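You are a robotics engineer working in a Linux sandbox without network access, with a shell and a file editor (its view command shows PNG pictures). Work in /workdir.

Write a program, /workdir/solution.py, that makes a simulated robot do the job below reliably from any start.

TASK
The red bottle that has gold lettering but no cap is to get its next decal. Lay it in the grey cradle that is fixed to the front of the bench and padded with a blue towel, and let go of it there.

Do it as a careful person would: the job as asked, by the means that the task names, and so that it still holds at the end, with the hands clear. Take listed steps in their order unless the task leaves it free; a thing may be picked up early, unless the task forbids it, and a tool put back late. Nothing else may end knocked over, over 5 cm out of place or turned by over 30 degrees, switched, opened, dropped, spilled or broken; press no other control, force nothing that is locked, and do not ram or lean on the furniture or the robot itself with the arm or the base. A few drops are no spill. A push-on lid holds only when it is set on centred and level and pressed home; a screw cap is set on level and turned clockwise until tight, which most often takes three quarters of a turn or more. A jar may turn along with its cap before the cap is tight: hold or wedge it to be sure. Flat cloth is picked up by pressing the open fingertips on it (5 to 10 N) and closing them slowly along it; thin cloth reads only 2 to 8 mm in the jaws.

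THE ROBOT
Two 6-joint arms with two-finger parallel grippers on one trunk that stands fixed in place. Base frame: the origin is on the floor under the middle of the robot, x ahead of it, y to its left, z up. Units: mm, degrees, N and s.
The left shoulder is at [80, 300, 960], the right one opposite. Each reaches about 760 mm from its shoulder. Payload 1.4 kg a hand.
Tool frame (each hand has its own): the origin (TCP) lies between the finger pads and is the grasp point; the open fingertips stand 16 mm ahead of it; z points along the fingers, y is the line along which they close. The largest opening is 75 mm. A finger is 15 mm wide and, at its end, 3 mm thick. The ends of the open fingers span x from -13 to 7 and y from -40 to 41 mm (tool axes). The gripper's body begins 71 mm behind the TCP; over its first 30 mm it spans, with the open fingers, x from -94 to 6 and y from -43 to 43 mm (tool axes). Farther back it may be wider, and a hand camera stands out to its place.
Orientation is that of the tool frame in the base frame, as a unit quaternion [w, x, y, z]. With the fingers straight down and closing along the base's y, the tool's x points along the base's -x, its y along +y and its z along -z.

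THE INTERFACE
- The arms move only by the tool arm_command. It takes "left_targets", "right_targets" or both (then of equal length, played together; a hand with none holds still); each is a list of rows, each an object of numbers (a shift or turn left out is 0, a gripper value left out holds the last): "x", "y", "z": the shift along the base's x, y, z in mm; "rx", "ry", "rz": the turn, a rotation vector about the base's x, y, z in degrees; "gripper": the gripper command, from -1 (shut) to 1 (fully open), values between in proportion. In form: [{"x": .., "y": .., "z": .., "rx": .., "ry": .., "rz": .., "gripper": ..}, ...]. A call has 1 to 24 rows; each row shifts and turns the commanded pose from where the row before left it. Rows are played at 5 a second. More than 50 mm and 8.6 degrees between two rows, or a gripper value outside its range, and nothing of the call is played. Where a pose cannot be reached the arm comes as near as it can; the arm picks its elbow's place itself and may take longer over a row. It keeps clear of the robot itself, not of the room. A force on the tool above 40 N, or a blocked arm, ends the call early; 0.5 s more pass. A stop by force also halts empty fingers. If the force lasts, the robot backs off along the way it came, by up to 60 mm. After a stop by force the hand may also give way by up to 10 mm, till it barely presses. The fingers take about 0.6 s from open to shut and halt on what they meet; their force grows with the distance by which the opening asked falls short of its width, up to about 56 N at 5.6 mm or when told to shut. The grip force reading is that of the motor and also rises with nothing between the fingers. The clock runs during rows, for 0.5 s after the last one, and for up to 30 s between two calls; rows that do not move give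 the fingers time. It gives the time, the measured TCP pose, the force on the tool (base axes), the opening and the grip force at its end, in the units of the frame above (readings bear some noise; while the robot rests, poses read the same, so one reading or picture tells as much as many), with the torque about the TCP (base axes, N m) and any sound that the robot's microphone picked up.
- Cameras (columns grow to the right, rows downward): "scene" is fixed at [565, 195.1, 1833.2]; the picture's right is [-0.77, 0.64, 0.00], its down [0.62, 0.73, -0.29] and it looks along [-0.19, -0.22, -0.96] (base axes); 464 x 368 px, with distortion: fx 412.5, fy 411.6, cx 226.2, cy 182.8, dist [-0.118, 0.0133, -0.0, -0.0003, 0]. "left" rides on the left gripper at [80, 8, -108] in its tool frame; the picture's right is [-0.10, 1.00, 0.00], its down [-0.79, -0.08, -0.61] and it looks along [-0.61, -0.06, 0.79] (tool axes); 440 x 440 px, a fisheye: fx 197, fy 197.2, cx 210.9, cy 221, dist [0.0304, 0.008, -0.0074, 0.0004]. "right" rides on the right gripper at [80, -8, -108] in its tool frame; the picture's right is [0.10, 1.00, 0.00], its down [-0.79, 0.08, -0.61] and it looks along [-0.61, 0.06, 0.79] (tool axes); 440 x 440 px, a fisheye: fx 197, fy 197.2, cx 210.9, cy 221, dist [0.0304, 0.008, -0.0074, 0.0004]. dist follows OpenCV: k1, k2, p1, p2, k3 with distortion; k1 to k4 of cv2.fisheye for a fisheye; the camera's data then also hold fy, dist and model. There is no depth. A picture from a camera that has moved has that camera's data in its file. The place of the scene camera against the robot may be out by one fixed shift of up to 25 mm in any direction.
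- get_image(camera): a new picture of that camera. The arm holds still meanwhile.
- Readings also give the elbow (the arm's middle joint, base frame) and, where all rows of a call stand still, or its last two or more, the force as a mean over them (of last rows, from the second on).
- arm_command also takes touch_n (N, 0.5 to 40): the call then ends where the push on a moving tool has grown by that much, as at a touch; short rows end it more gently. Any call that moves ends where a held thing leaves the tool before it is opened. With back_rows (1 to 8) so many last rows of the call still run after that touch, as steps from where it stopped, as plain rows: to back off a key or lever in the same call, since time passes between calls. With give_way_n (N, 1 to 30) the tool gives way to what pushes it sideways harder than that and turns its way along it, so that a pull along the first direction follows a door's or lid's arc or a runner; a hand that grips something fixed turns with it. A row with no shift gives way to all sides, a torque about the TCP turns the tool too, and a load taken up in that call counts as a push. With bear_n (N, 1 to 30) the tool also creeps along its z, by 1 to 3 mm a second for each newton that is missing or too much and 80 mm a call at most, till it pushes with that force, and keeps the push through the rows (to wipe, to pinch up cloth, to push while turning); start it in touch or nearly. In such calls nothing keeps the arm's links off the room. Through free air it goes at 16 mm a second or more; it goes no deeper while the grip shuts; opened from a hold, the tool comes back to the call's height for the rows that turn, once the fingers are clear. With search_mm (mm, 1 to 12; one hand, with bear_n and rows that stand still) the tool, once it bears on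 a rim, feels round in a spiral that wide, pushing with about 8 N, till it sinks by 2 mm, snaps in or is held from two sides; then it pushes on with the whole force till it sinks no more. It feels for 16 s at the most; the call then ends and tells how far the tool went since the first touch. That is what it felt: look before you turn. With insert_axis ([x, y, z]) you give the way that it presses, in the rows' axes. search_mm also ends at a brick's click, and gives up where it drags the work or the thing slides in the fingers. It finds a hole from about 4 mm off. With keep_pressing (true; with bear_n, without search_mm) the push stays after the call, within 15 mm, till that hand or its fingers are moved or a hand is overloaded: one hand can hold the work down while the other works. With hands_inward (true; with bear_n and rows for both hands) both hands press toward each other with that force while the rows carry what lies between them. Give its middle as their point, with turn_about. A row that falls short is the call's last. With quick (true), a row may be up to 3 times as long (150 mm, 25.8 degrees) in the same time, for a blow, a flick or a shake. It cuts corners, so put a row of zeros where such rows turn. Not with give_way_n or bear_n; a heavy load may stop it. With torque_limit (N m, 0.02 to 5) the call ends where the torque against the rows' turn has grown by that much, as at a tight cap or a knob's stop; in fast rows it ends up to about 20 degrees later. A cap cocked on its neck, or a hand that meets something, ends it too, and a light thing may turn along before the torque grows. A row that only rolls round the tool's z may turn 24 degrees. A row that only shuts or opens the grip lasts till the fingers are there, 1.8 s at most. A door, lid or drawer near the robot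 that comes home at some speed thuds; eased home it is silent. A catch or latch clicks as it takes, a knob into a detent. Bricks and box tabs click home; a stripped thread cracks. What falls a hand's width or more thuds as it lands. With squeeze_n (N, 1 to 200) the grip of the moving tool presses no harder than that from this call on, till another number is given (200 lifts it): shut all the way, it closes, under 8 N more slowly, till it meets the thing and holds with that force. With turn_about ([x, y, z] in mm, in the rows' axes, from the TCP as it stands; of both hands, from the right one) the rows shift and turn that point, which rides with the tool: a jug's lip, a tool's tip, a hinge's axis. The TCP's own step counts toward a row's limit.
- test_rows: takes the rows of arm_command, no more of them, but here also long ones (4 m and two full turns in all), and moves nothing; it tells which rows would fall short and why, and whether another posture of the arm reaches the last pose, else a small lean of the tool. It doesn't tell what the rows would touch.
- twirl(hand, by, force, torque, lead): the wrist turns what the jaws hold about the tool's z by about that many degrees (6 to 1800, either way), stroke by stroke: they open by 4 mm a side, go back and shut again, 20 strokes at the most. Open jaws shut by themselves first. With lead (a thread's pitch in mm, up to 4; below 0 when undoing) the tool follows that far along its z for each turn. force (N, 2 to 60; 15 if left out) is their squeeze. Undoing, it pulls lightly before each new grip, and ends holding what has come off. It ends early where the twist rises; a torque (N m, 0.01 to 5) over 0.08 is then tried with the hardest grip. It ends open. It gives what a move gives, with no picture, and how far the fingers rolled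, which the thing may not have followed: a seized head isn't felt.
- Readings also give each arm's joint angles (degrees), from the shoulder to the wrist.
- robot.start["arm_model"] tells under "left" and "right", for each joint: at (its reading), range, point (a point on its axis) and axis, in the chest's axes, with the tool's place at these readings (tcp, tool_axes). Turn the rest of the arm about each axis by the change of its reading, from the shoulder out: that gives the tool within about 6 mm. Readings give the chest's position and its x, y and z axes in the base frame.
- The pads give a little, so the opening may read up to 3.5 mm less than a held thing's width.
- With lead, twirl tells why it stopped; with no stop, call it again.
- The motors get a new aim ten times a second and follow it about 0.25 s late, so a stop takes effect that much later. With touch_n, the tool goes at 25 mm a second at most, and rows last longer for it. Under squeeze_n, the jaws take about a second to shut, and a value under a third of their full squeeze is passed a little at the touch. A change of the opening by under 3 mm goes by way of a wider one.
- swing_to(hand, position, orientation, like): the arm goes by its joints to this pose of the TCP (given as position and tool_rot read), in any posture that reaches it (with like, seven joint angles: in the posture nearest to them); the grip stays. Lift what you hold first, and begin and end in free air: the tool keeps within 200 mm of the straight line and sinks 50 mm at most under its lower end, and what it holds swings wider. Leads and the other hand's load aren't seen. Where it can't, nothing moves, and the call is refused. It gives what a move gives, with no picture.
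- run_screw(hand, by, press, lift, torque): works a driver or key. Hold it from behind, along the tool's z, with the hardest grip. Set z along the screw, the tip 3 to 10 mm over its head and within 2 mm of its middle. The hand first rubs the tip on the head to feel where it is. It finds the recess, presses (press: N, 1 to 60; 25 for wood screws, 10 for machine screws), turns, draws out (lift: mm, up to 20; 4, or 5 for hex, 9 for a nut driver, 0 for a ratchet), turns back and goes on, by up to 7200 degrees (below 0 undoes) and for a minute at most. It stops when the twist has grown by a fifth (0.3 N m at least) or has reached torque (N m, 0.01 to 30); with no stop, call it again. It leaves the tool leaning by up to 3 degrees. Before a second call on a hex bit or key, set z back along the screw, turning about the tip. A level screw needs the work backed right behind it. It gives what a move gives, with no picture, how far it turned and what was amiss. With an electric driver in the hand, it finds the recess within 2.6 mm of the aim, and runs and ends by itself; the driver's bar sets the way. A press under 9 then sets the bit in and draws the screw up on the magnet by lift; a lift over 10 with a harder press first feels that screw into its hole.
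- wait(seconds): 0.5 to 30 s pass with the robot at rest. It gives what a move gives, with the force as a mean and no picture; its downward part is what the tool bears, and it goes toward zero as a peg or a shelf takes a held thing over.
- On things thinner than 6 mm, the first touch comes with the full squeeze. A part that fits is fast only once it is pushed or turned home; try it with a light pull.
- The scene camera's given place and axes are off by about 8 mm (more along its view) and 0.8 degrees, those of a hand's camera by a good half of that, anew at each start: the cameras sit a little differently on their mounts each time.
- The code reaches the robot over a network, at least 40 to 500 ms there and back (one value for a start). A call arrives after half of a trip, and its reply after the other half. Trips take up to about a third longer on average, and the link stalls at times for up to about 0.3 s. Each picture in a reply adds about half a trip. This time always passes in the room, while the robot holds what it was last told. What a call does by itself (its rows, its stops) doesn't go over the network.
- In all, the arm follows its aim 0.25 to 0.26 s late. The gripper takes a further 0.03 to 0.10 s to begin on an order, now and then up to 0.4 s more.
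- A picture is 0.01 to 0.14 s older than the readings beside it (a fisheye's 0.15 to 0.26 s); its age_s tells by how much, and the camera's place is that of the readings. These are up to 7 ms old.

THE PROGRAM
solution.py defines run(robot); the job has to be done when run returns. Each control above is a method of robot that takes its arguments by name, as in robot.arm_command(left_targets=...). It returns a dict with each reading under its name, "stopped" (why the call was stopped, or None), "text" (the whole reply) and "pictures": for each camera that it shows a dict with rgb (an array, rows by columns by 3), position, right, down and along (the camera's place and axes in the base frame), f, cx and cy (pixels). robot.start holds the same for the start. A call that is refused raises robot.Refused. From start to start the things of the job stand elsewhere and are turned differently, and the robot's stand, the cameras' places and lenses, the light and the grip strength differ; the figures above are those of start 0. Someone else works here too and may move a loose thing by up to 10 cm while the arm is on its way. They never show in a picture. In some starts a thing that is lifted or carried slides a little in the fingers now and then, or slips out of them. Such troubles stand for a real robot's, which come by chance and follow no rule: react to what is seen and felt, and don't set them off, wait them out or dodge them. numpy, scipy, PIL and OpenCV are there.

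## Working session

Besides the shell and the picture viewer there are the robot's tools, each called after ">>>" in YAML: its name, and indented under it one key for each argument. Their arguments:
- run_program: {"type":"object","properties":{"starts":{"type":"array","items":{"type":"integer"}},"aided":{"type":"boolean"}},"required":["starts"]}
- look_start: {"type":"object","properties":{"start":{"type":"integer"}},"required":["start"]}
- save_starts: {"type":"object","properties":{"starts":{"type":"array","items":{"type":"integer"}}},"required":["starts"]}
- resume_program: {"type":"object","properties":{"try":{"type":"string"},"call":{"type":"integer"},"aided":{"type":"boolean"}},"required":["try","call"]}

Start 0 reads:
clock: 0.0
left_position: [308.3, 297.8, 885.6]
left_tool_rot: [0.006, 0.005, 1.0, -0.004]
left_wrist_force: [0.6, -0.1, -0.1]
left_moment: [0.01, -0.01, 0.03]
left_gripper_width: 74.7
left_gripper_force: 0.1
left_joint angles: [0.3, 7.8, 0.0, 118.1, 53.4, 89.5, -0.3]
left_elbow: [117.8, 300.1, 1221.9]
right_position: [306.8, -302.2, 884.4]
right_tool_rot: [0.003, -0.001, 1.0, -0.003]
right_wrist_force: [0.6, -0.7, 0.5]
right_moment: [-0.02, -0.02, 0.04]
right_gripper_width: 75.0
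right_gripper_force: 0.1
right_joint angles: [-0.3, 7.9, 0.0, 118.3, 53.5, 90.3, -0.3]
right_elbow: [117.4, -302.9, 1220.1]
chest position: [0.1, 0.1, 960.0]
chest axes: [[1.0, 0.0, 0.0], [0.0, 1.0, 0.0], [0.0, 0.0, 1.0]]
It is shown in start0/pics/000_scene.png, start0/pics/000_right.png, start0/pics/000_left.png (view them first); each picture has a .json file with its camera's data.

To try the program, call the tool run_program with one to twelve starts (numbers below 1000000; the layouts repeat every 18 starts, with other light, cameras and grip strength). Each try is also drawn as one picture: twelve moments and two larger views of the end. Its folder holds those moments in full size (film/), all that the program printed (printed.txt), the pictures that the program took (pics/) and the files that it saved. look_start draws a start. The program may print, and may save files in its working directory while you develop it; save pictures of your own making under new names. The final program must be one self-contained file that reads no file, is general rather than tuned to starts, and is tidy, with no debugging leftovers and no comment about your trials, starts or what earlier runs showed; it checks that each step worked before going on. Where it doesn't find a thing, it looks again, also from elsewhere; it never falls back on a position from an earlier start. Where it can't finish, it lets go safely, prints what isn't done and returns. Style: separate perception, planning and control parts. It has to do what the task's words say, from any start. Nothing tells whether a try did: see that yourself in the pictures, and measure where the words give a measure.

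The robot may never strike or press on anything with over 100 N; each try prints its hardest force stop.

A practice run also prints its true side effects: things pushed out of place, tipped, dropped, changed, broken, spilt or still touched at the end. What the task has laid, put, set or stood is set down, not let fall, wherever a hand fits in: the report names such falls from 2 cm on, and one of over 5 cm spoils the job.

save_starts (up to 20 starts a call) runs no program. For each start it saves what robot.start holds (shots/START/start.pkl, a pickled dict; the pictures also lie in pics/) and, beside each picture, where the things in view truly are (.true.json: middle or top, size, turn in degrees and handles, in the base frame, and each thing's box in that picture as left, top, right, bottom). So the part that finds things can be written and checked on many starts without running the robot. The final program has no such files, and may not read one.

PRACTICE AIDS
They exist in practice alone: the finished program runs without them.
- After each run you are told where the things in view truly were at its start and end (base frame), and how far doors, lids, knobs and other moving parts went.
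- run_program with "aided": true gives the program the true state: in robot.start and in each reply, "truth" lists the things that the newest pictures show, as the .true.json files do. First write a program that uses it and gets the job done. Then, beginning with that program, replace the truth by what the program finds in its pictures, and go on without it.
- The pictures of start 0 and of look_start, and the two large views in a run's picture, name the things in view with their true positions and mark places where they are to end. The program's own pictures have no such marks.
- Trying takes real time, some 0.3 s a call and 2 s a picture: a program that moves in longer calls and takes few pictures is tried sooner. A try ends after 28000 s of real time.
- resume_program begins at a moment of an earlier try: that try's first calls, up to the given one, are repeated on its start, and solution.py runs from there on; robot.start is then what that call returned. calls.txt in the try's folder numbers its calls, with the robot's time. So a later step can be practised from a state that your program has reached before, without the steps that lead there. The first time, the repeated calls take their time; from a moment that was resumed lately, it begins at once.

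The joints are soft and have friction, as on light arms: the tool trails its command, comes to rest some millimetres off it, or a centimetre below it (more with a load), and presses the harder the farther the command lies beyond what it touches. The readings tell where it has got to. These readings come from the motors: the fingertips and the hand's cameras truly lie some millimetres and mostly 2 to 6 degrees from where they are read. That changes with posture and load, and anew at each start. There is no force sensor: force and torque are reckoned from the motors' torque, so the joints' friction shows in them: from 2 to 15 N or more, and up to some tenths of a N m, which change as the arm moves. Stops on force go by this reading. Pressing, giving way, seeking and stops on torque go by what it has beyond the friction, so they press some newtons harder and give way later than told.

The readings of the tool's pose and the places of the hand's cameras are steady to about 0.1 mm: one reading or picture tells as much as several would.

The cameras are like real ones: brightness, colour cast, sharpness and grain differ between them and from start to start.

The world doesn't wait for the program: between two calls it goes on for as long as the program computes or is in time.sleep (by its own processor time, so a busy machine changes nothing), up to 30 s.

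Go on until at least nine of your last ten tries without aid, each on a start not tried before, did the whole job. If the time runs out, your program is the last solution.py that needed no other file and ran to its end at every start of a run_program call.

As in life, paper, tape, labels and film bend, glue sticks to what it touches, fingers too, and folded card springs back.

```bash
cd /workdir; ls -laR . | head -50; cat start0/pics/*.json; nproc; python3 -c "import cv2, numpy, scipy; print(cv2.__version__, numpy.__version__, scipy.__version__)"
```

```text
.:
total 16
drwxr-xr-x  4 agent agent 4096 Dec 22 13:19 .
drwxr-xr-x 22 root  root  4096 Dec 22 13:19 ..
drwxr-xr-x  2 agent agent 4096 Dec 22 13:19 pics
drwxr-xr-x  3 agent agent 4096 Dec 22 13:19 start0

./pics:
total 8
drwxr-xr-x 2 agent agent 4096 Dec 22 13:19 .
drwxr-xr-x 4 agent agent 4096 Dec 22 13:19 ..

./start0:
total 12
drwxr-xr-x 3 agent agent 4096 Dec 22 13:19 .
drwxr-xr-x 4 agent agent 4096 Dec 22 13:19 ..
drwxr-xr-x 2 agent agent 4096 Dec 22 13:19 pics

./start0/pics:
total 776
drwxr-xr-x 2 agent agent   4096 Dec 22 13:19 .
drwxr-xr-x 3 agent agent   4096 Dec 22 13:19 ..
-rw-r--r-- 1 agent agent    271 Jan  1  1970 000_left.json
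-rw-r--r-- 1 agent agent 236551 Jan  1  1970 000_left.png
-rw-r--r-- 1 agent agent    270 Jan  1  1970 000_right.json
-rw-r--r-- 1 agent agent 251057 Jan  1  1970 000_right.png
-rw-r--r-- 1 agent agent    272 Jan  1  1970 000_scene.json
-rw-r--r-- 1 agent agent 281199 Jan  1  1970 000_scene.png
{"position": [226.3, 306.7, 993.3], "right": [0.1073, 0.9942, -0.0083], "down": [0.7792, -0.0789, 0.6218], "along": [0.6175, -0.0732, -0.7831], "f": 197.0, "cx": 210.9, "cy": 221.0, "fy": 197.2, "dist": [0.0304, 0.008, -0.0074, 0.0004], "model": "fisheye", "age_s": 0.18}{"position": [226.9, -310.2, 992.2], "right": [-0.0976, 0.9952, -0.0072], "down": [0.7848, 0.0814, 0.6144], "along": [0.612, 0.0543, -0.789], "f": 197.0, "cx": 210.9, "cy": 221.0, "fy": 197.2, "dist": [0.0304, 0.008, -0.0074, 0.0004], "model": "fisheye", "age_s": 0.181}{"position": [565.0, 195.1, 1833.2], "right": [-0.7657, 0.6432, 0.0], "down": [0.6152, 0.7323, -0.2921], "along": [-0.1879, -0.2236, -0.9564], "f": 412.5, "cx": 226.2, "cy": 182.8, "fy": 411.6, "dist": [-0.118, 0.0133, -0.0, -0.0003, 0], "model": "radial", "age_s": 0.048}2
4.12.0 2.3.5 1.16.1
```

View /workdir/start0/pics/000_scene.png

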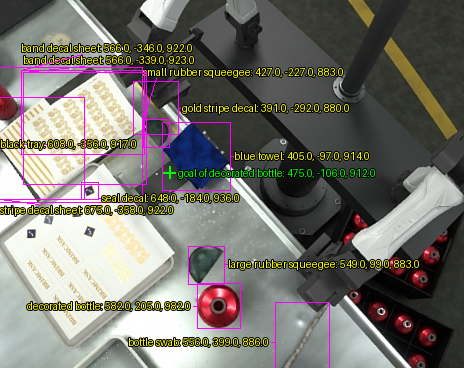

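View /workdir/start0/pics/000_left.png

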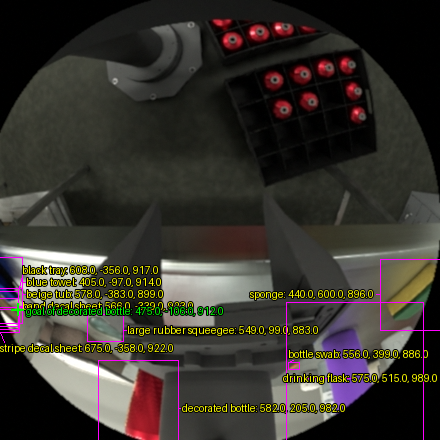

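View /workdir/start0/pics/000_right.png

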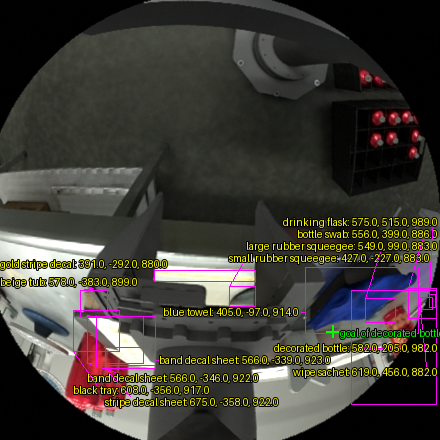

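>>> save_starts:
  starts: [0,1,2,3,4,5,6,7,8,9,10,11,12,13,14,15,16,17]

```text
shots/0: start.pkl, pics/000_scene.true.json, pics/000_right.true.json, pics/000_left.true.json
shots/1: start.pkl, pics/000_scene.true.json, pics/000_right.true.json, pics/000_left.true.json
shots/2: start.pkl, pics/000_scene.true.json, pics/000_right.true.json, pics/000_left.true.json
shots/3: start.pkl, pics/000_scene.true.json, pics/000_right.true.json, pics/000_left.true.json
shots/4: start.pkl, pics/000_scene.true.json, pics/000_right.true.json, pics/000_left.true.json
shots/5: start.pkl, pics/000_scene.true.json, pics/000_right.true.json, pics/000_left.true.json
shots/6: start.pkl, pics/000_scene.true.json, pics/000_right.true.json, pics/000_left.true.json
shots/7: start.pkl, pics/000_scene.true.json, pics/000_right.true.json, pics/000_left.true.json
shots/8: start.pkl, pics/000_scene.true.json, pics/000_right.true.json, pics/000_left.true.json
shots/9: start.pkl, pics/000_scene.true.json, pics/000_right.true.json, pics/000_left.true.json
shots/10: start.pkl, pics/000_scene.true.json, pics/000_right.true.json, pics/000_left.true.json
shots/11: start.pkl, pics/000_scene.true.json, pics/000_right.true.json, pics/000_left.true.json
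shots/12: start.pkl, pics/000_scene.true.json, pics/000_right.true.json, pics/000_left.true.json
shots/13: start.pkl, pics/000_scene.true.json, pics/000_right.true.json, pics/000_left.true.json
shots/14: start.pkl, pics/000_scene.true.json, pics/000_right.true.json, pics/000_left.true.json
shots/15: start.pkl, pics/000_scene.true.json, pics/000_right.true.json, pics/000_left.true.json
shots/16: start.pkl, pics/000_scene.true.json, pics/000_right.true.json, pics/000_left.true.json
shots/17: start.pkl, pics/000_scene.true.json, pics/000_right.true.json, pics/000_left.true.json
```

```bash
cd /workdir; ls shots/0 shots/0/pics; cat shots/0/pics/000_scene.true.json; echo; cat shots/0/pics/000_left.true.json; echo; python3 -c "
import pickle
d=pickle.load(open('shots/0/start.pkl','rb'))
for k,v in d.items():
    if k!='pictures': print(k,repr(v))
for k,v in d['pictures'].items(): print(k,{a:(b if a!='rgb' else b.shape) for a,b in v.items()})
"
```

```text
shots/0:
pics
start.pkl

shots/0/pics:
000_left.json
000_left.png
000_left.true.json
000_right.json
000_right.png
000_right.true.json
000_scene.json
000_scene.png
000_scene.true.json
{"time_s": 0.0, "things": [{"name": "decorated bottle", "centre": [582.0, 205.0, 982.0], "size": [82.0, 82.0, 204.0], "yaw": -18.0, "tilt": 0, "foot_top_z": [880.0, 1084.0], "box": [197, 283, 240, 328]}, {"name": "bottle cradle", "top": [475.0, -106.0, 912.0], "size": [90.0, 220.0], "yaw": -90.0}, {"name": "gold stripe decal", "centre": [391.0, -292.0, 880.0], "corners": [[398.0, -187.0, 880.0], [391.0, -187.0, 880.0], [384.0, -398.0, 880.0], [391.0, -398.0, 880.0]], "top_z": 880.0, "own_corners": [[391.0, -187.0, 880.0], [384.0, -398.0, 880.0], [391.0, -398.0, 880.0], [398.0, -187.0, 880.0]], "lies_open": 1.0, "box": [133, 81, 178, 134]}, {"name":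 "small rubber squeegee", "centre": [427.0, -227.0, 883.0], "size": [50.0, 81.0, 5.0], "yaw": -180.0, "tilt": 0, "foot_top_z": [880.0, 885.0], "box": [143, 119, 169, 147]}, {"name": "blue towel", "centre": [405.0, -97.0, 914.0], "corners": [[455.0, -162.0, 914.0], [445.0, -25.0, 911.0], [354.0, -33.0, 919.0], [357.0, -168.0, 922.0]], "top_z": 928.0, "own_corners": [[453.0, -33.0, 905.0], [455.0, -162.0, 914.0], [452.0, -154.0, 923.0], [445.0, -25.0, 911.0]], "lies_open": 0.51, "box": [162, 122, 230, 190]}, {"name": "band decal sheet", "centre": [566.0, -339.0, 923.0], "corners": [[698.0, -255.0, 923.0], [449.0, -233.0, 922.0], [433.0, -422.0, 923.0], [682.0, -444.0, 923.0]], "top_z": 925.0, "own_corners": [[449.0, -233.0, 922.0], [433.0, -422.0, 923.0], [682.0, -444.0, 923.0], [698.0, -255.0, 923.0]], "lies_open": 1.0, "box": [23, 72, 146, 184]}, {"name": "band decal sheet", "centre": [566.0, -346.0, 922.0], "corners": [[693.0, -254.0, 923.0], [444.0, -248.0, 922.0], [439.0, -438.0, 923.0], [688.0, -444.0, 923.0]], "top_z": 925.0, "own_corners": [[444.0, -248.0, 922.0], [439.0, -438.0, 923.0], [688.0, -444.0, 923.0], [693.0, -254.0, 923.0]], "lies_open": 1.0, "box": [21, 70, 144, 154]}, {"name": "beige tub", "centre": [578.0, -383.0, 899.0], "size": [170.0, 240.0, 38.0], "yaw": -90.0, "tilt": 180, "foot_top_z": [880.0, 918.0]}, {"name": "black tray", "centre": [608.0, -356.0, 917.0], "size": [236.0, 310.0, 9.0], "yaw": -90.0, "tilt": 180, "foot_top_z": [913.0, 922.0], "box": [-5, 67, 142, 202]}, {"name": "large rubber squeegee", "centre": [549.0, 99.0, 883.0], "size": [57.0, 94.0, 5.0], "yaw": -76.0, "tilt": 0, "foot_top_z": [880.0, 885.0], "box": [188, 246, 224, 284]}, {"name": "bottle swab", "centre": [556.0, 399.0, 886.0], "size": [368.0, 72.0, 15.0], "yaw": 15.0, "tilt":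 0, "foot_top_z": [877.0, 895.0], "box": [275, 302, 329, 383]}, {"name": "sponge", "centre": [440.0, 600.0, 896.0], "corners": [[492.0, 613.0, 883.0], [408.0, 643.0, 883.0], [388.0, 587.0, 883.0], [472.0, 556.0, 897.0]], "top_z": 912.0}, {"name": "wipe sachet", "centre": [619.0, 456.0, 882.0], "corners": [[661.0, 445.0, 884.0], [652.0, 484.0, 884.0], [576.0, 467.0, 884.0], [585.0, 428.0, 884.0]], "top_z": 884.0}, {"name": "drinking flask", "centre": [575.0, 515.0, 989.0], "size": [68.0, 68.0, 218.0], "yaw": -90.0, "tilt": 0, "foot_top_z": [880.0, 1098.0]}, {"name": "seal decal", "centre": [648.0, -184.0, 936.0], "corners": [[671.0, -190.0, 937.0], [654.0, -161.0, 936.0], [625.0, -178.0, 937.0], [642.0, -207.0, 936.0]], "top_z": 937.0, "own_corners": [[625.0, -178.0, 937.0], [642.0, -207.0, 936.0], [671.0, -190.0, 937.0], [654.0, -161.0, 936.0]], "lies_open": 1.0, "box": [81, 182, 98, 199]}, {"name": "stripe decal sheet", "centre": [675.0, -358.0, 922.0], "corners": [[761.0, -466.0, 922.0], [749.0, -242.0, 922.0], [589.0, -250.0, 922.0], [601.0, -475.0, 922.0]], "top_z": 923.0, "own_corners": [[589.0, -250.0, 922.0], [601.0, -475.0, 922.0], [761.0, -466.0, 922.0], [749.0, -242.0, 922.0]], "lies_open": 1.0, "box": [-7, 97, 84, 199]}]}
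{"time_s": 0.0, "things": [{"name": "decorated bottle", "centre": [582.0, 205.0, 982.0], "size": [82.0, 82.0, 204.0], "yaw": -18.0, "tilt": 0, "foot_top_z": [880.0, 1084.0], "box": [98, 360, 178, 452]}, {"name": "bottle cradle", "top": [475.0, -106.0, 912.0], "size": [90.0, 220.0], "yaw": -90.0}, {"name": "gold stripe decal", "centre": [391.0, -292.0, 880.0], "corners": [[398.0, -187.0, 880.0], [391.0, -187.0, 880.0], [384.0, -398.0, 880.0], [391.0, -398.0, 880.0]], "top_z": 880.0, "own_corners": [[391.0, -187.0, 880.0], [384.0, -398.0, 880.0], [391.0, -398.0, 880.0], [398.0, -187.0, 880.0]], "lies_open": 1.0}, {"name": "small rubber squeegee", "centre": [427.0, -227.0, 883.0], "size": [50.0, 81.0, 5.0], "yaw": -180.0, "tilt": 0, "foot_top_z": [880.0, 885.0]}, {"name": "blue towel", "centre": [405.0, -97.0, 914.0], "corners": [[455.0, -162.0, 914.0], [445.0, -25.0, 911.0], [354.0, -33.0, 919.0], [357.0, -168.0, 922.0]], "top_z": 928.0, "own_corners": [[453.0, -33.0, 905.0], [455.0, -162.0, 914.0], [452.0, -154.0, 923.0], [445.0, -25.0, 911.0]], "lies_open": 0.51, "box": [-19, 257, 22, 307]}, {"name": "band decal sheet", "centre": [566.0, -339.0, 923.0], "corners": [[698.0, -255.0, 923.0], [449.0, -233.0, 922.0], [433.0, -422.0, 923.0], [682.0, -444.0, 923.0]], "top_z": 925.0, "own_corners": [[449.0, -233.0, 922.0], [433.0, -422.0, 923.0], [682.0, -444.0, 923.0], [698.0, -255.0, 923.0]], "lies_open": 1.0, "box": [-13, 298, 18, 329]}, {"name": "band decal sheet", "centre": [566.0, -346.0, 922.0], "corners": [[693.0, -254.0, 923.0], [444.0, -248.0, 922.0], [439.0, -438.0, 923.0], [688.0, -444.0, 923.0]], "top_z": 925.0, "own_corners": [[444.0, -248.0, 922.0], [439.0, -438.0, 923.0], [688.0, -444.0, 923.0], [693.0, -254.0, 923.0]], "lies_open": 1.0}, {"name": "beige tub", "centre":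 [578.0, -383.0, 899.0], "size": [170.0, 240.0, 38.0], "yaw": -90.0, "tilt": 180, "foot_top_z": [880.0, 918.0], "box": [-14, 288, 22, 323]}, {"name": "black tray", "centre": [608.0, -356.0, 917.0], "size": [236.0, 310.0, 9.0], "yaw": -90.0, "tilt": 180, "foot_top_z": [913.0, 922.0], "box": [-14, 291, 18, 326]}, {"name": "large rubber squeegee", "centre": [549.0, 99.0, 883.0], "size": [57.0, 94.0, 5.0], "yaw": -76.0, "tilt": 0, "foot_top_z": [880.0, 885.0], "box": [87, 314, 123, 341]}, {"name": "bottle swab", "centre": [556.0, 399.0, 886.0], "size": [368.0, 72.0, 15.0], "yaw": 15.0, "tilt": 0, "foot_top_z": [877.0, 895.0], "box": [288, 362, 299, 369]}, {"name": "sponge", "centre": [440.0, 600.0, 896.0], "corners": [[492.0, 613.0, 883.0], [408.0, 643.0, 883.0], [388.0, 587.0, 883.0], [472.0, 556.0, 897.0]], "top_z": 912.0, "box": [380, 259, 441, 330]}, {"name": "wipe sachet", "centre": [619.0, 456.0, 882.0], "corners": [[661.0, 445.0, 884.0], [652.0, 484.0, 884.0], [576.0, 467.0, 884.0], [585.0, 428.0, 884.0]], "top_z": 884.0}, {"name": "drinking flask", "centre": [575.0, 515.0, 989.0], "size": [68.0, 68.0, 218.0], "yaw": -90.0, "tilt": 0, "foot_top_z": [880.0, 1098.0], "box": [286, 302, 423, 445]}, {"name": "seal decal", "centre": [648.0, -184.0, 936.0], "corners": [[671.0, -190.0, 937.0], [654.0, -161.0, 936.0], [625.0, -178.0, 937.0], [642.0, -207.0, 936.0]], "top_z": 937.0, "own_corners": [[625.0, -178.0, 937.0], [642.0, -207.0, 936.0], [671.0, -190.0, 937.0], [654.0, -161.0, 936.0]], "lies_open": 1.0}, {"name": "stripe decal sheet", "centre": [675.0, -358.0, 922.0], "corners": [[761.0, -466.0, 922.0], [749.0, -242.0, 922.0], [589.0, -250.0, 922.0], [601.0, -475.0, 922.0]], "top_z": 923.0, "own_corners": [[589.0, -250.0, 922.0], [601.0, -475.0, 922.0], [761.0, -466.0,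 922.0], [749.0, -242.0, 922.0]], "lies_open": 1.0, "box": [-10, 309, 19, 332]}]}
stopped None
text 'clock: 0.0\nleft_position: [308.3, 297.8, 885.6]\nleft_tool_rot: [0.006, 0.005, 1.0, -0.004]\nleft_wrist_force: [0.6, -0.1, -0.1]\nleft_moment: [0.01, -0.01, 0.03]\nleft_gripper_width: 74.7\nleft_gripper_force: 0.1\nleft_joint angles: [0.3, 7.8, 0.0, 118.1, 53.4, 89.5, -0.3]\nleft_elbow: [117.8, 300.1, 1221.9]\nright_position: [306.8, -302.2, 884.4]\nright_tool_rot: [0.003, -0.001, 1.0, -0.003]\nright_wrist_force: [0.6, -0.7, 0.5]\nright_moment: [-0.02, -0.02, 0.04]\nright_gripper_width: 75.0\nright_gripper_force: 0.1\nright_joint angles: [-0.3, 7.9, 0.0, 118.3, 53.5, 90.3, -0.3]\nright_elbow: [117.4, -302.9, 1220.1]\nchest position: [0.1, 0.1, 960.0]\nchest axes: [[1.0, 0.0, 0.0], [0.0, 1.0, 0.0], [0.0, 0.0, 1.0]]'
clock 0.0
left_position [308.3, 297.8, 885.6]
left_tool_rot [0.006, 0.005, 1.0, -0.004]
left_wrist_force [0.6, -0.1, -0.1]
left_moment [0.01, -0.01, 0.03]
left_gripper_width 74.7
left_gripper_force 0.1
left_joint angles [0.3, 7.8, 0.0, 118.1, 53.4, 89.5, -0.3]
left_elbow [117.8, 300.1, 1221.9]
right_position [306.8, -302.2, 884.4]
right_tool_rot [0.003, -0.001, 1.0, -0.003]
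right_wrist_force [0.6, -0.7, 0.5]
right_moment [-0.02, -0.02, 0.04]
right_gripper_width 75.0
right_gripper_force 0.1
right_joint angles [-0.3, 7.9, 0.0, 118.3, 53.5, 90.3, -0.3]
right_elbow [117.4, -302.9, 1220.1]
chest position [0.1, 0.1, 960.0]
chest axes [[1.0, 0.0, 0.0], [0.0, 1.0, 0.0], [0.0, 0.0, 1.0]]
arm_model {'left': {'at': [0.27, 7.8, 0.0, 118.13, 53.38, 89.54, -0.27], 'range': [[-148.0, 173.0], [-88.0, 118.0], [0.0, 0.0], [2.0, 175.0], [-88.0, 88.0], [2.0, 178.0], [-118.0, 118.0]], 'point': [[60.0, 300.0, -40.9], [80.0, 299.9, 0.0], [80.0, 299.9, 0.0], [115.9, 299.7, 261.6], [349.4, 298.6, 166.4], [389.8, 298.4, 92.9], [350.7, 298.3, 57.1]], 'axis': [[0.0, 0.0, -1.0], [0.0048, 1.0, 0.0], [0.0, 0.0, 0.0], [0.0048, 1.0, 0.0], [0.0048, 1.0, 0.0], [0.9999, -0.0048, 0.012], [-0.0119, 0.008, 0.9999]], 'slides': [False, False, False, False, False, False, False], 'tcp': [308.3, 297.7, -74.4], 'tool_axes': [[-0.9999, 0.0095, -0.012], [0.0096, 0.9999, -0.0079], [0.0119, -0.008, -0.9999]]}, 'right': {'at': [-0.28, 7.92, 0.0, 118.33, 53.49, 90.29, -0.33], 'range': [[-148.0, 173.0], [-88.0, 118.0], [0.0, 0.0], [2.0, 175.0], [-88.0, 88.0], [2.0, 178.0], [-118.0, 118.0]], 'point': [[60.0, -300.0, -40.9], [80.0, -300.1, 0.0], [80.0, -300.1, 0.0], [116.4, -300.3, 261.5], [349.4, -301.4, 165.0], [389.3, -301.6, 91.2], [349.9, -301.6, 55.7]], 'axis': [[0.0, 0.0, 1.0], [0.0049, 1.0, 0.0], [0.0, 0.0, 0.0], [0.0049, 1.0, 0.0], [0.0049, 1.0, 0.0], [-1.0, 0.0049, -0.0046], [0.0046, -0.0051, -1.0]], 'slides': [False, False, False, False, False, False, False], 'tcp': [306.5, -302.3, -75.5], 'tool_axes': [[-1.0, -0.0009, -0.0046], [-0.0009, 1.0, -0.0051], [0.0046, -0.0051, -1.0]]}}
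scene {'position': array([ 565. ,  195.1, 1833.2]), 'right': array([-0.7657,  0.6432,  0.    ]), 'down': array([ 0.6152,  0.7323, -0.2921]), 'along': array([-0.1879, -0.2236, -0.9564]), 'f': 412.5, 'cx': 226.2, 'cy': 182.8, 'fy': 411.6, 'dist': array([-0.118 ,  0.0133, -0.    , -0.0003,  0.    ]), 'model': 'radial', 'age_s': 0.048, 'rgb': (368, 464, 3)}
right {'position': array([ 226.9, -310.2,  992.2]), 'right': array([-0.0976,  0.9952, -0.0072]), 'down': array([0.7848, 0.0814, 0.6144]), 'along': array([ 0.612 ,  0.0543, -0.789 ]), 'f': 197.0, 'cx': 210.9, 'cy': 221.0, 'fy': 197.2, 'dist': array([ 0.0304,  0.008 , -0.0074,  0.0004]), 'model': 'fisheye', 'age_s': 0.181, 'rgb': (440, 440, 3)}
left {'position': array([226.3, 306.7, 993.3]), 'right': array([ 0.1073,  0.9942, -0.0083]), 'down': array([ 0.7792, -0.0789,  0.6218]), 'along': array([ 0.6175, -0.0732, -0.7831]), 'f': 197.0, 'cx': 210.9, 'cy': 221.0, 'fy': 197.2, 'dist': array([ 0.0304,  0.008 , -0.0074,  0.0004]), 'model': 'fisheye', 'age_s': 0.18, 'rgb': (440, 440, 3)}
```

```bash
cd /workdir; mkdir -p dev; cat > dev/mont.py <<'E'
import cv2, numpy as np, sys
def mont(ims, cols, scale=1, labels=None):
    h=max(i.shape[0] for i in ims); w=max(i.shape[1] for i in ims)
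    rows=(len(ims)+cols-1)//cols
    out=np.zeros((int(h*scale)*rows,int(w*scale)*cols,3),np.uint8)
    for k,i in enumerate(ims):
        j=cv2.resize(i,(int(i.shape[1]*scale),int(i.shape[0]*scale)),interpolation=cv2.INTER_CUBIC if scale>1 else cv2.INTER_AREA)
        if labels: cv2.putText(j,str(labels[k]),(4,16),0,0.55,(0,255,255),2)
        r,c=divmod(k,cols)
        out[r*int(h*scale):r*int(h*scale)+j.shape[0],c*int(w*scale):c*int(w*scale)+j.shape[1]]=j
    return out
if __name__=='__main__':
    out,cols,scale=sys.argv[1],int(sys.argv[2]),float(sys.argv[3])
    fs=sys.argv[4:]
    cv2.imwrite(out,mont([cv2.imread(f) for f in fs],cols,scale,['/'.join(f.split('/')[-3:]).replace('pics/','').replace('.png','') for f in fs]))
E
python3 dev/mont.py dev/m1.png 3 1.3 $(for i in 0 1 2 3 4 5 6 7 8; do echo shots/$i/pics/000_scene.png; done)
python3 dev/mont.py dev/m2.png 3 1.3 $(for i in 9 10 11 12 13 14 15 16 17; do echo shots/$i/pics/000_scene.png; done)
python3 - <<'E'
import json,pickle
for s in range(18):
    d=pickle.load(open(f'shots/{s}/start.pkl','rb'))
    p=d['pictures']['scene']
    print('==',s,d['left_position'],d['right_position'],d['chest position'],p['position'],p['along'],p['right'],p['f'],p['rgb'].shape,d['pictures']['left']['f'],d['pictures']['left']['rgb'].shape)
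    T={}
    for c in ('scene','left','right'):
        for t in json.load(open(f'shots/{s}/pics/000_{c}.true.json'))['things']:
            T[t['name']+str(t.get('centre'))]=t
    for t in T.values():
        if any(k in t['name'] for k in ('bottle','towel','flask')) and 'swab' not in t['name'] or t.get('foot_top_z',[0,0])[1]>940:
            print('  ',t['name'],t.get('centre',t.get('top')),t.get('size'),t.get('yaw'),t.get('tilt'),t.get('foot_top_z',t.get('top_z')))
E
```

```text
== 0 [308.3, 297.8, 885.6] [306.8, -302.2, 884.4] [0.1, 0.1, 960.0] [ 565.   195.1 1833.2] [-0.1879 -0.2236 -0.9564] [-0.7657  0.6432  0.    ] 412.5 (368, 464, 3) 197.0 (440, 440, 3)
   decorated bottle [582.0, 205.0, 982.0] [82.0, 82.0, 204.0] -18.0 0 [880.0, 1084.0]
   bottle cradle [475.0, -106.0, 912.0] [90.0, 220.0] -90.0 None None
   blue towel [405.0, -97.0, 914.0] None None None 928.0
   drinking flask [575.0, 515.0, 989.0] [68.0, 68.0, 218.0] -90.0 0 [880.0, 1098.0]
== 1 [304.9, 302.6, 884.6] [303.7, -298.1, 884.2] [0.2, 0.1, 960.1] [ 542.1  199.4 1831.9] [-0.1825 -0.2053 -0.9615] [-0.7474  0.6643  0.    ] 399.6 (368, 464, 3) 197.0 (440, 440, 3)
   decorated bottle [550.0, 247.0, 982.0] [82.0, 82.0, 204.0] 14.0 0 [880.0, 1084.0]
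   bottle cradle [475.0, -106.0, 912.0] [90.0, 220.0] -90.0 None None
   blue towel [405.0, -97.0, 914.0] None None None 928.0
   drinking flask [575.0, 515.0, 989.0] [68.0, 68.0, 218.0] -90.0 0 [880.0, 1098.0]
== 2 [306.7, 299.9, 884.8] [307.1, -299.3, 884.2] [-0.1, -0.2, 959.9] [ 644.6  240.4 1853.9] [-0.1973 -0.2276 -0.9535] [-0.7556  0.655   0.    ] 405.9 (368, 464, 3) 197.0 (440, 440, 3)
   decorated bottle [660.0, 251.0, 982.0] [82.0, 82.0, 204.0] -46.0 0 [880.0, 1084.0]
   bottle cradle [525.0, -56.0, 912.0] [90.0, 220.0] -90.0 None None
   blue towel [455.0, -47.0, 914.0] None None None 928.0
   drinking flask [625.0, 565.0, 989.0] [68.0, 68.0, 218.0] -90.0 0 [880.0, 1098.0]
== 3 [251.3, 590.6, 885.8] [303.3, -299.8, 884.6] [0.0, -0.1, 960.0] [ 488.7  397.8 1963.5] [-0.1373 -0.3149 -0.9391] [-0.9167  0.3995  0.    ] 457.2 (368, 464, 3) 197.0 (440, 440, 3)
   decorated bottle [469.0, 299.0, 982.0] [82.0, 82.0, 204.0] 174.0 0 [880.0, 1084.0]
   bottle cradle [525.0, -6.0, 912.0] [90.0, 220.0] -90.0 None None
   blue towel [455.0, 3.0, 914.0] None None None 928.0
== 4 [305.4, 302.7, 1032.9] [237.8, -461.0, 1033.3] [0.1, 0.1, 959.9] [ 540.2  158.6 2229.3] [-0.1764 -0.1507 -0.9727] [-0.6496  0.7603  0.    ] 457.2 (368, 464, 3) 197.0 (440, 440, 3)
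   decorated bottle [496.0, 242.0, 982.0] [82.0, 82.0, 204.0] 163.0 0 [880.0, 1084.0]
   bottle cradle [425.0, -106.0, 912.0] [90.0, 220.0] -90.0 None None
   drinking flask [525.0, 515.0, 989.0] [68.0, 68.0, 218.0] -90.0 0 [880.0, 1098.0]
   lid [525.0, 515.0, 1090.0] [46.0, 46.0, 22.0] -90.0 0 [1079.0, 1101.0]
   blue towel [355.0, -97.0, 914.0] None None None 928.0
== 5 [306.3, 300.5, 885.3] [306.2, -299.9, 884.5] [0.0, 0.0, 959.9] [ 570.5  263.3 1868.2] [-0.1219 -0.2139 -0.9692] [-0.8688  0.4952  0.    ] 386.5 (368, 464, 3) 197.0 (440, 440, 3)
   decorated bottle [620.0, 310.0, 982.0] [82.0, 82.0, 204.0] 176.0 0 [880.0, 1084.0]
   bottle cradle [525.0, -56.0, 912.0] [90.0, 220.0] -90.0 None None
   blue towel [455.0, -47.0, 914.0] None None None 928.0
   drinking flask [625.0, 565.0, 989.0] [68.0, 68.0, 218.0] -90.0 0 [880.0, 1098.0]
== 6 [308.2, 300.8, 884.8] [306.1, -299.6, 884.2] [-0.0, 0.0, 959.8] [ 540.3  320.8 2161.3] [-0.12   -0.234  -0.9648] [-0.8899  0.4562  0.    ] 457.2 (368, 464, 3) 197.0 (440, 440, 3)
   decorated bottle [524.0, 254.0, 982.0] [82.0, 82.0, 204.0] -92.0 0 [880.0, 1084.0]
   bottle cradle [475.0, -56.0, 912.0] [90.0, 220.0] -90.0 None None
   blue towel [405.0, -47.0, 914.0] None None None 928.0
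   drinking flask [575.0, 565.0, 989.0] [68.0, 68.0, 218.0] -90.0 0 [880.0, 1098.0]
== 7 [307.8, 300.6, 885.7] [307.9, -302.2, 884.7] [-0.0, -0.1, 959.9] [ 567.7  198.3 2253.1] [-0.0748 -0.0793 -0.994 ] [-0.7276  0.686   0.    ] 457.2 (368, 464, 3) 197.0 (440, 440, 3)
   decorated bottle [622.0, 323.0, 982.0] [82.0, 82.0, 204.0] -74.0 0 [880.0, 1084.0]
   bottle cradle [525.0, -6.0, 912.0] [90.0, 220.0] -90.0 None None
   blue towel [455.0, 3.0, 914.0] None None None 928.0
== 8 [304.8, 301.7, 884.0] [305.2, -300.2, 883.8] [-0.1, 0.1, 960.1] [ 463.2  286.1 2175.5] [-0.0633 -0.211  -0.9754] [-0.9578  0.2873  0.    ] 457.2 (368, 464, 3) 197.0 (440, 440, 3)
   decorated bottle [498.0, 260.0, 982.0] [82.0, 82.0, 204.0] -3.0 0 [880.0, 1084.0]
   bottle cradle [475.0, -106.0, 912.0] [90.0, 220.0] -90.0 None None
   blue towel [405.0, -97.0, 914.0] None None None 928.0
   drinking flask [575.0, 515.0, 989.0] [68.0, 68.0, 218.0] -90.0 0 [880.0, 1098.0]
== 9 [302.7, 300.3, 890.3] [306.1, -300.3, 884.4] [0.0, 0.1, 960.1] [ 686.5  358.7 2201.3] [-0.1592 -0.2255 -0.9612] [-0.8169  0.5767  0.    ] 457.2 (368, 464, 3) 197.0 (440, 440, 3)
   decorated bottle [661.0, 304.0, 982.0] [82.0, 82.0, 204.0] 96.0 0 [880.0, 1084.0]
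   bottle cradle [525.0, -6.0, 912.0] [90.0, 220.0] -90.0 None None
   blue towel [455.0, 3.0, 914.0] None None None 928.0
== 10 [293.3, 376.0, 884.2] [306.4, -299.6, 884.1] [-0.0, -0.1, 960.0] [ 424.1  272.3 1845.9] [-0.1452 -0.2963 -0.944 ] [-0.898  0.44   0.   ] 452.7 (368, 464, 3) 197.0 (440, 440, 3)
   decorated bottle [412.0, 217.0, 982.0] [82.0, 82.0, 204.0] 155.0 0 [880.0, 1084.0]
   bottle cradle [475.0, -106.0, 912.0] [90.0, 220.0] -90.0 None None
   blue towel [405.0, -97.0, 914.0] None None None 928.0
   drinking flask [575.0, 515.0, 989.0] [68.0, 68.0, 218.0] -90.0 0 [880.0, 1098.0]
== 11 [306.9, 298.2, 885.0] [305.4, -302.4, 884.2] [0.0, 0.2, 959.9] [ 480.3  165.1 1855.6] [-0.1074 -0.131  -0.9855] [-0.7733  0.6341  0.    ] 433.4 (368, 464, 3) 197.0 (440, 440, 3)
   decorated bottle [518.0, 253.0, 982.0] [82.0, 82.0, 204.0] -87.0 0 [880.0, 1084.0]
   bottle cradle [525.0, -56.0, 912.0] [90.0, 220.0] -90.0 None None
   blue towel [455.0, -47.0, 914.0] None None None 928.0
   drinking flask [625.0, 565.0, 989.0] [68.0, 68.0, 218.0] -90.0 0 [880.0, 1098.0]
== 12 [292.0, 377.6, 884.6] [305.8, -299.4, 884.7] [0.0, 0.0, 960.1] [ 459.4  186.4 2229.6] [-0.0866 -0.1208 -0.9889] [-0.8126  0.5829  0.    ] 457.2 (368, 464, 3) 197.0 (440, 440, 3)
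   decorated bottle [456.0, 268.0, 982.0] [82.0, 82.0, 204.0] 92.0 0 [880.0, 1084.0]
   bottle cradle [475.0, -56.0, 912.0] [90.0, 220.0] -90.0 None None
   blue towel [405.0, -47.0, 914.0] None None None 928.0
   drinking flask [575.0, 565.0, 989.0] [68.0, 68.0, 218.0] -90.0 0 [880.0, 1098.0]
== 13 [308.6, 298.0, 886.2] [397.6, -299.9, 885.2] [0.0, 0.0, 960.0] [ 651.1  155.8 2215.1] [-0.1905 -0.1002 -0.9766] [-0.4656  0.885   0.    ] 457.2 (368, 464, 3) 197.0 (440, 440, 3)
   decorated bottle [547.0, 242.0, 982.0] [82.0, 82.0, 204.0] 2.0 0 [880.0, 1084.0]
   bottle cradle [575.0, -56.0, 912.0] [90.0, 220.0] -90.0 None None
   blue towel [505.0, -47.0, 914.0] None None None 928.0
== 14 [306.4, 300.9, 884.6] [306.1, -299.6, 884.6] [-0.0, -0.0, 960.0] [ 520.4  329.6 1821.7] [-0.1171 -0.3203 -0.94  ] [-0.9393  0.3432  0.    ] 417.1 (368, 464, 3) 197.0 (440, 440, 3)
   decorated bottle [539.0, 269.0, 982.0] [82.0, 82.0, 204.0] 38.0 0 [880.0, 1084.0]
   bottle cradle [525.0, -56.0, 912.0] [90.0, 220.0] -90.0 None None
   blue towel [455.0, -47.0, 914.0] None None None 928.0
   drinking flask [625.0, 565.0, 989.0] [68.0, 68.0, 218.0] -90.0 0 [880.0, 1098.0]
== 15 [267.7, 581.8, 888.1] [303.2, -299.1, 885.0] [-0.1, -0.1, 960.0] [ 600.   355.  2311.2] [-0.163  -0.2337 -0.9585] [-0.8203  0.572   0.    ] 457.2 (368, 464, 3) 197.0 (440, 440, 3)
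   decorated bottle [470.0, 291.0, 982.0] [82.0, 82.0, 204.0] -33.0 0 [880.0, 1084.0]
   bottle cradle [525.0, -56.0, 912.0] [90.0, 220.0] -90.0 None None
   blue towel [455.0, -47.0, 914.0] None None None 928.0
   drinking flask [625.0, 565.0, 989.0] [68.0, 68.0, 218.0] -90.0 0 [880.0, 1098.0]
== 16 [305.8, 302.5, 1032.4] [238.1, -461.2, 1033.8] [0.1, -0.1, 960.0] [ 465.9  182.  2248.9] [-0.1293 -0.1477 -0.9805] [-0.7524  0.6587  0.    ] 457.2 (368, 464, 3) 197.0 (440, 440, 3)
   decorated bottle [482.0, 291.0, 982.0] [82.0, 82.0, 204.0] 92.0 0 [880.0, 1084.0]
   bottle cradle [425.0, -56.0, 912.0] [90.0, 220.0] -90.0 None None
   drinking flask [525.0, 565.0, 989.0] [68.0, 68.0, 218.0] -90.0 0 [880.0, 1098.0]
   lid [525.0, 565.0, 1090.0] [46.0, 46.0, 22.0] -90.0 0 [1079.0, 1101.0]
   blue towel [355.0, -47.0, 914.0] None None None 928.0
== 17 [291.6, 377.8, 884.2] [307.6, -300.1, 884.3] [-0.1, 0.1, 959.8] [ 462.5  262.3 2213.2] [-0.1004 -0.191  -0.9764] [-0.8852  0.4652  0.    ] 457.2 (368, 464, 3) 197.0 (440, 440, 3)
   decorated bottle [419.0, 239.0, 982.0] [82.0, 82.0, 204.0] 62.0 0 [880.0, 1084.0]
   bottle cradle [475.0, -56.0, 912.0] [90.0, 220.0] -90.0 None None
   blue towel [405.0, -47.0, 914.0] None None None 928.0
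   drinking flask [575.0, 565.0, 989.0] [68.0, 68.0, 218.0] -90.0 0 [880.0, 1098.0]
```

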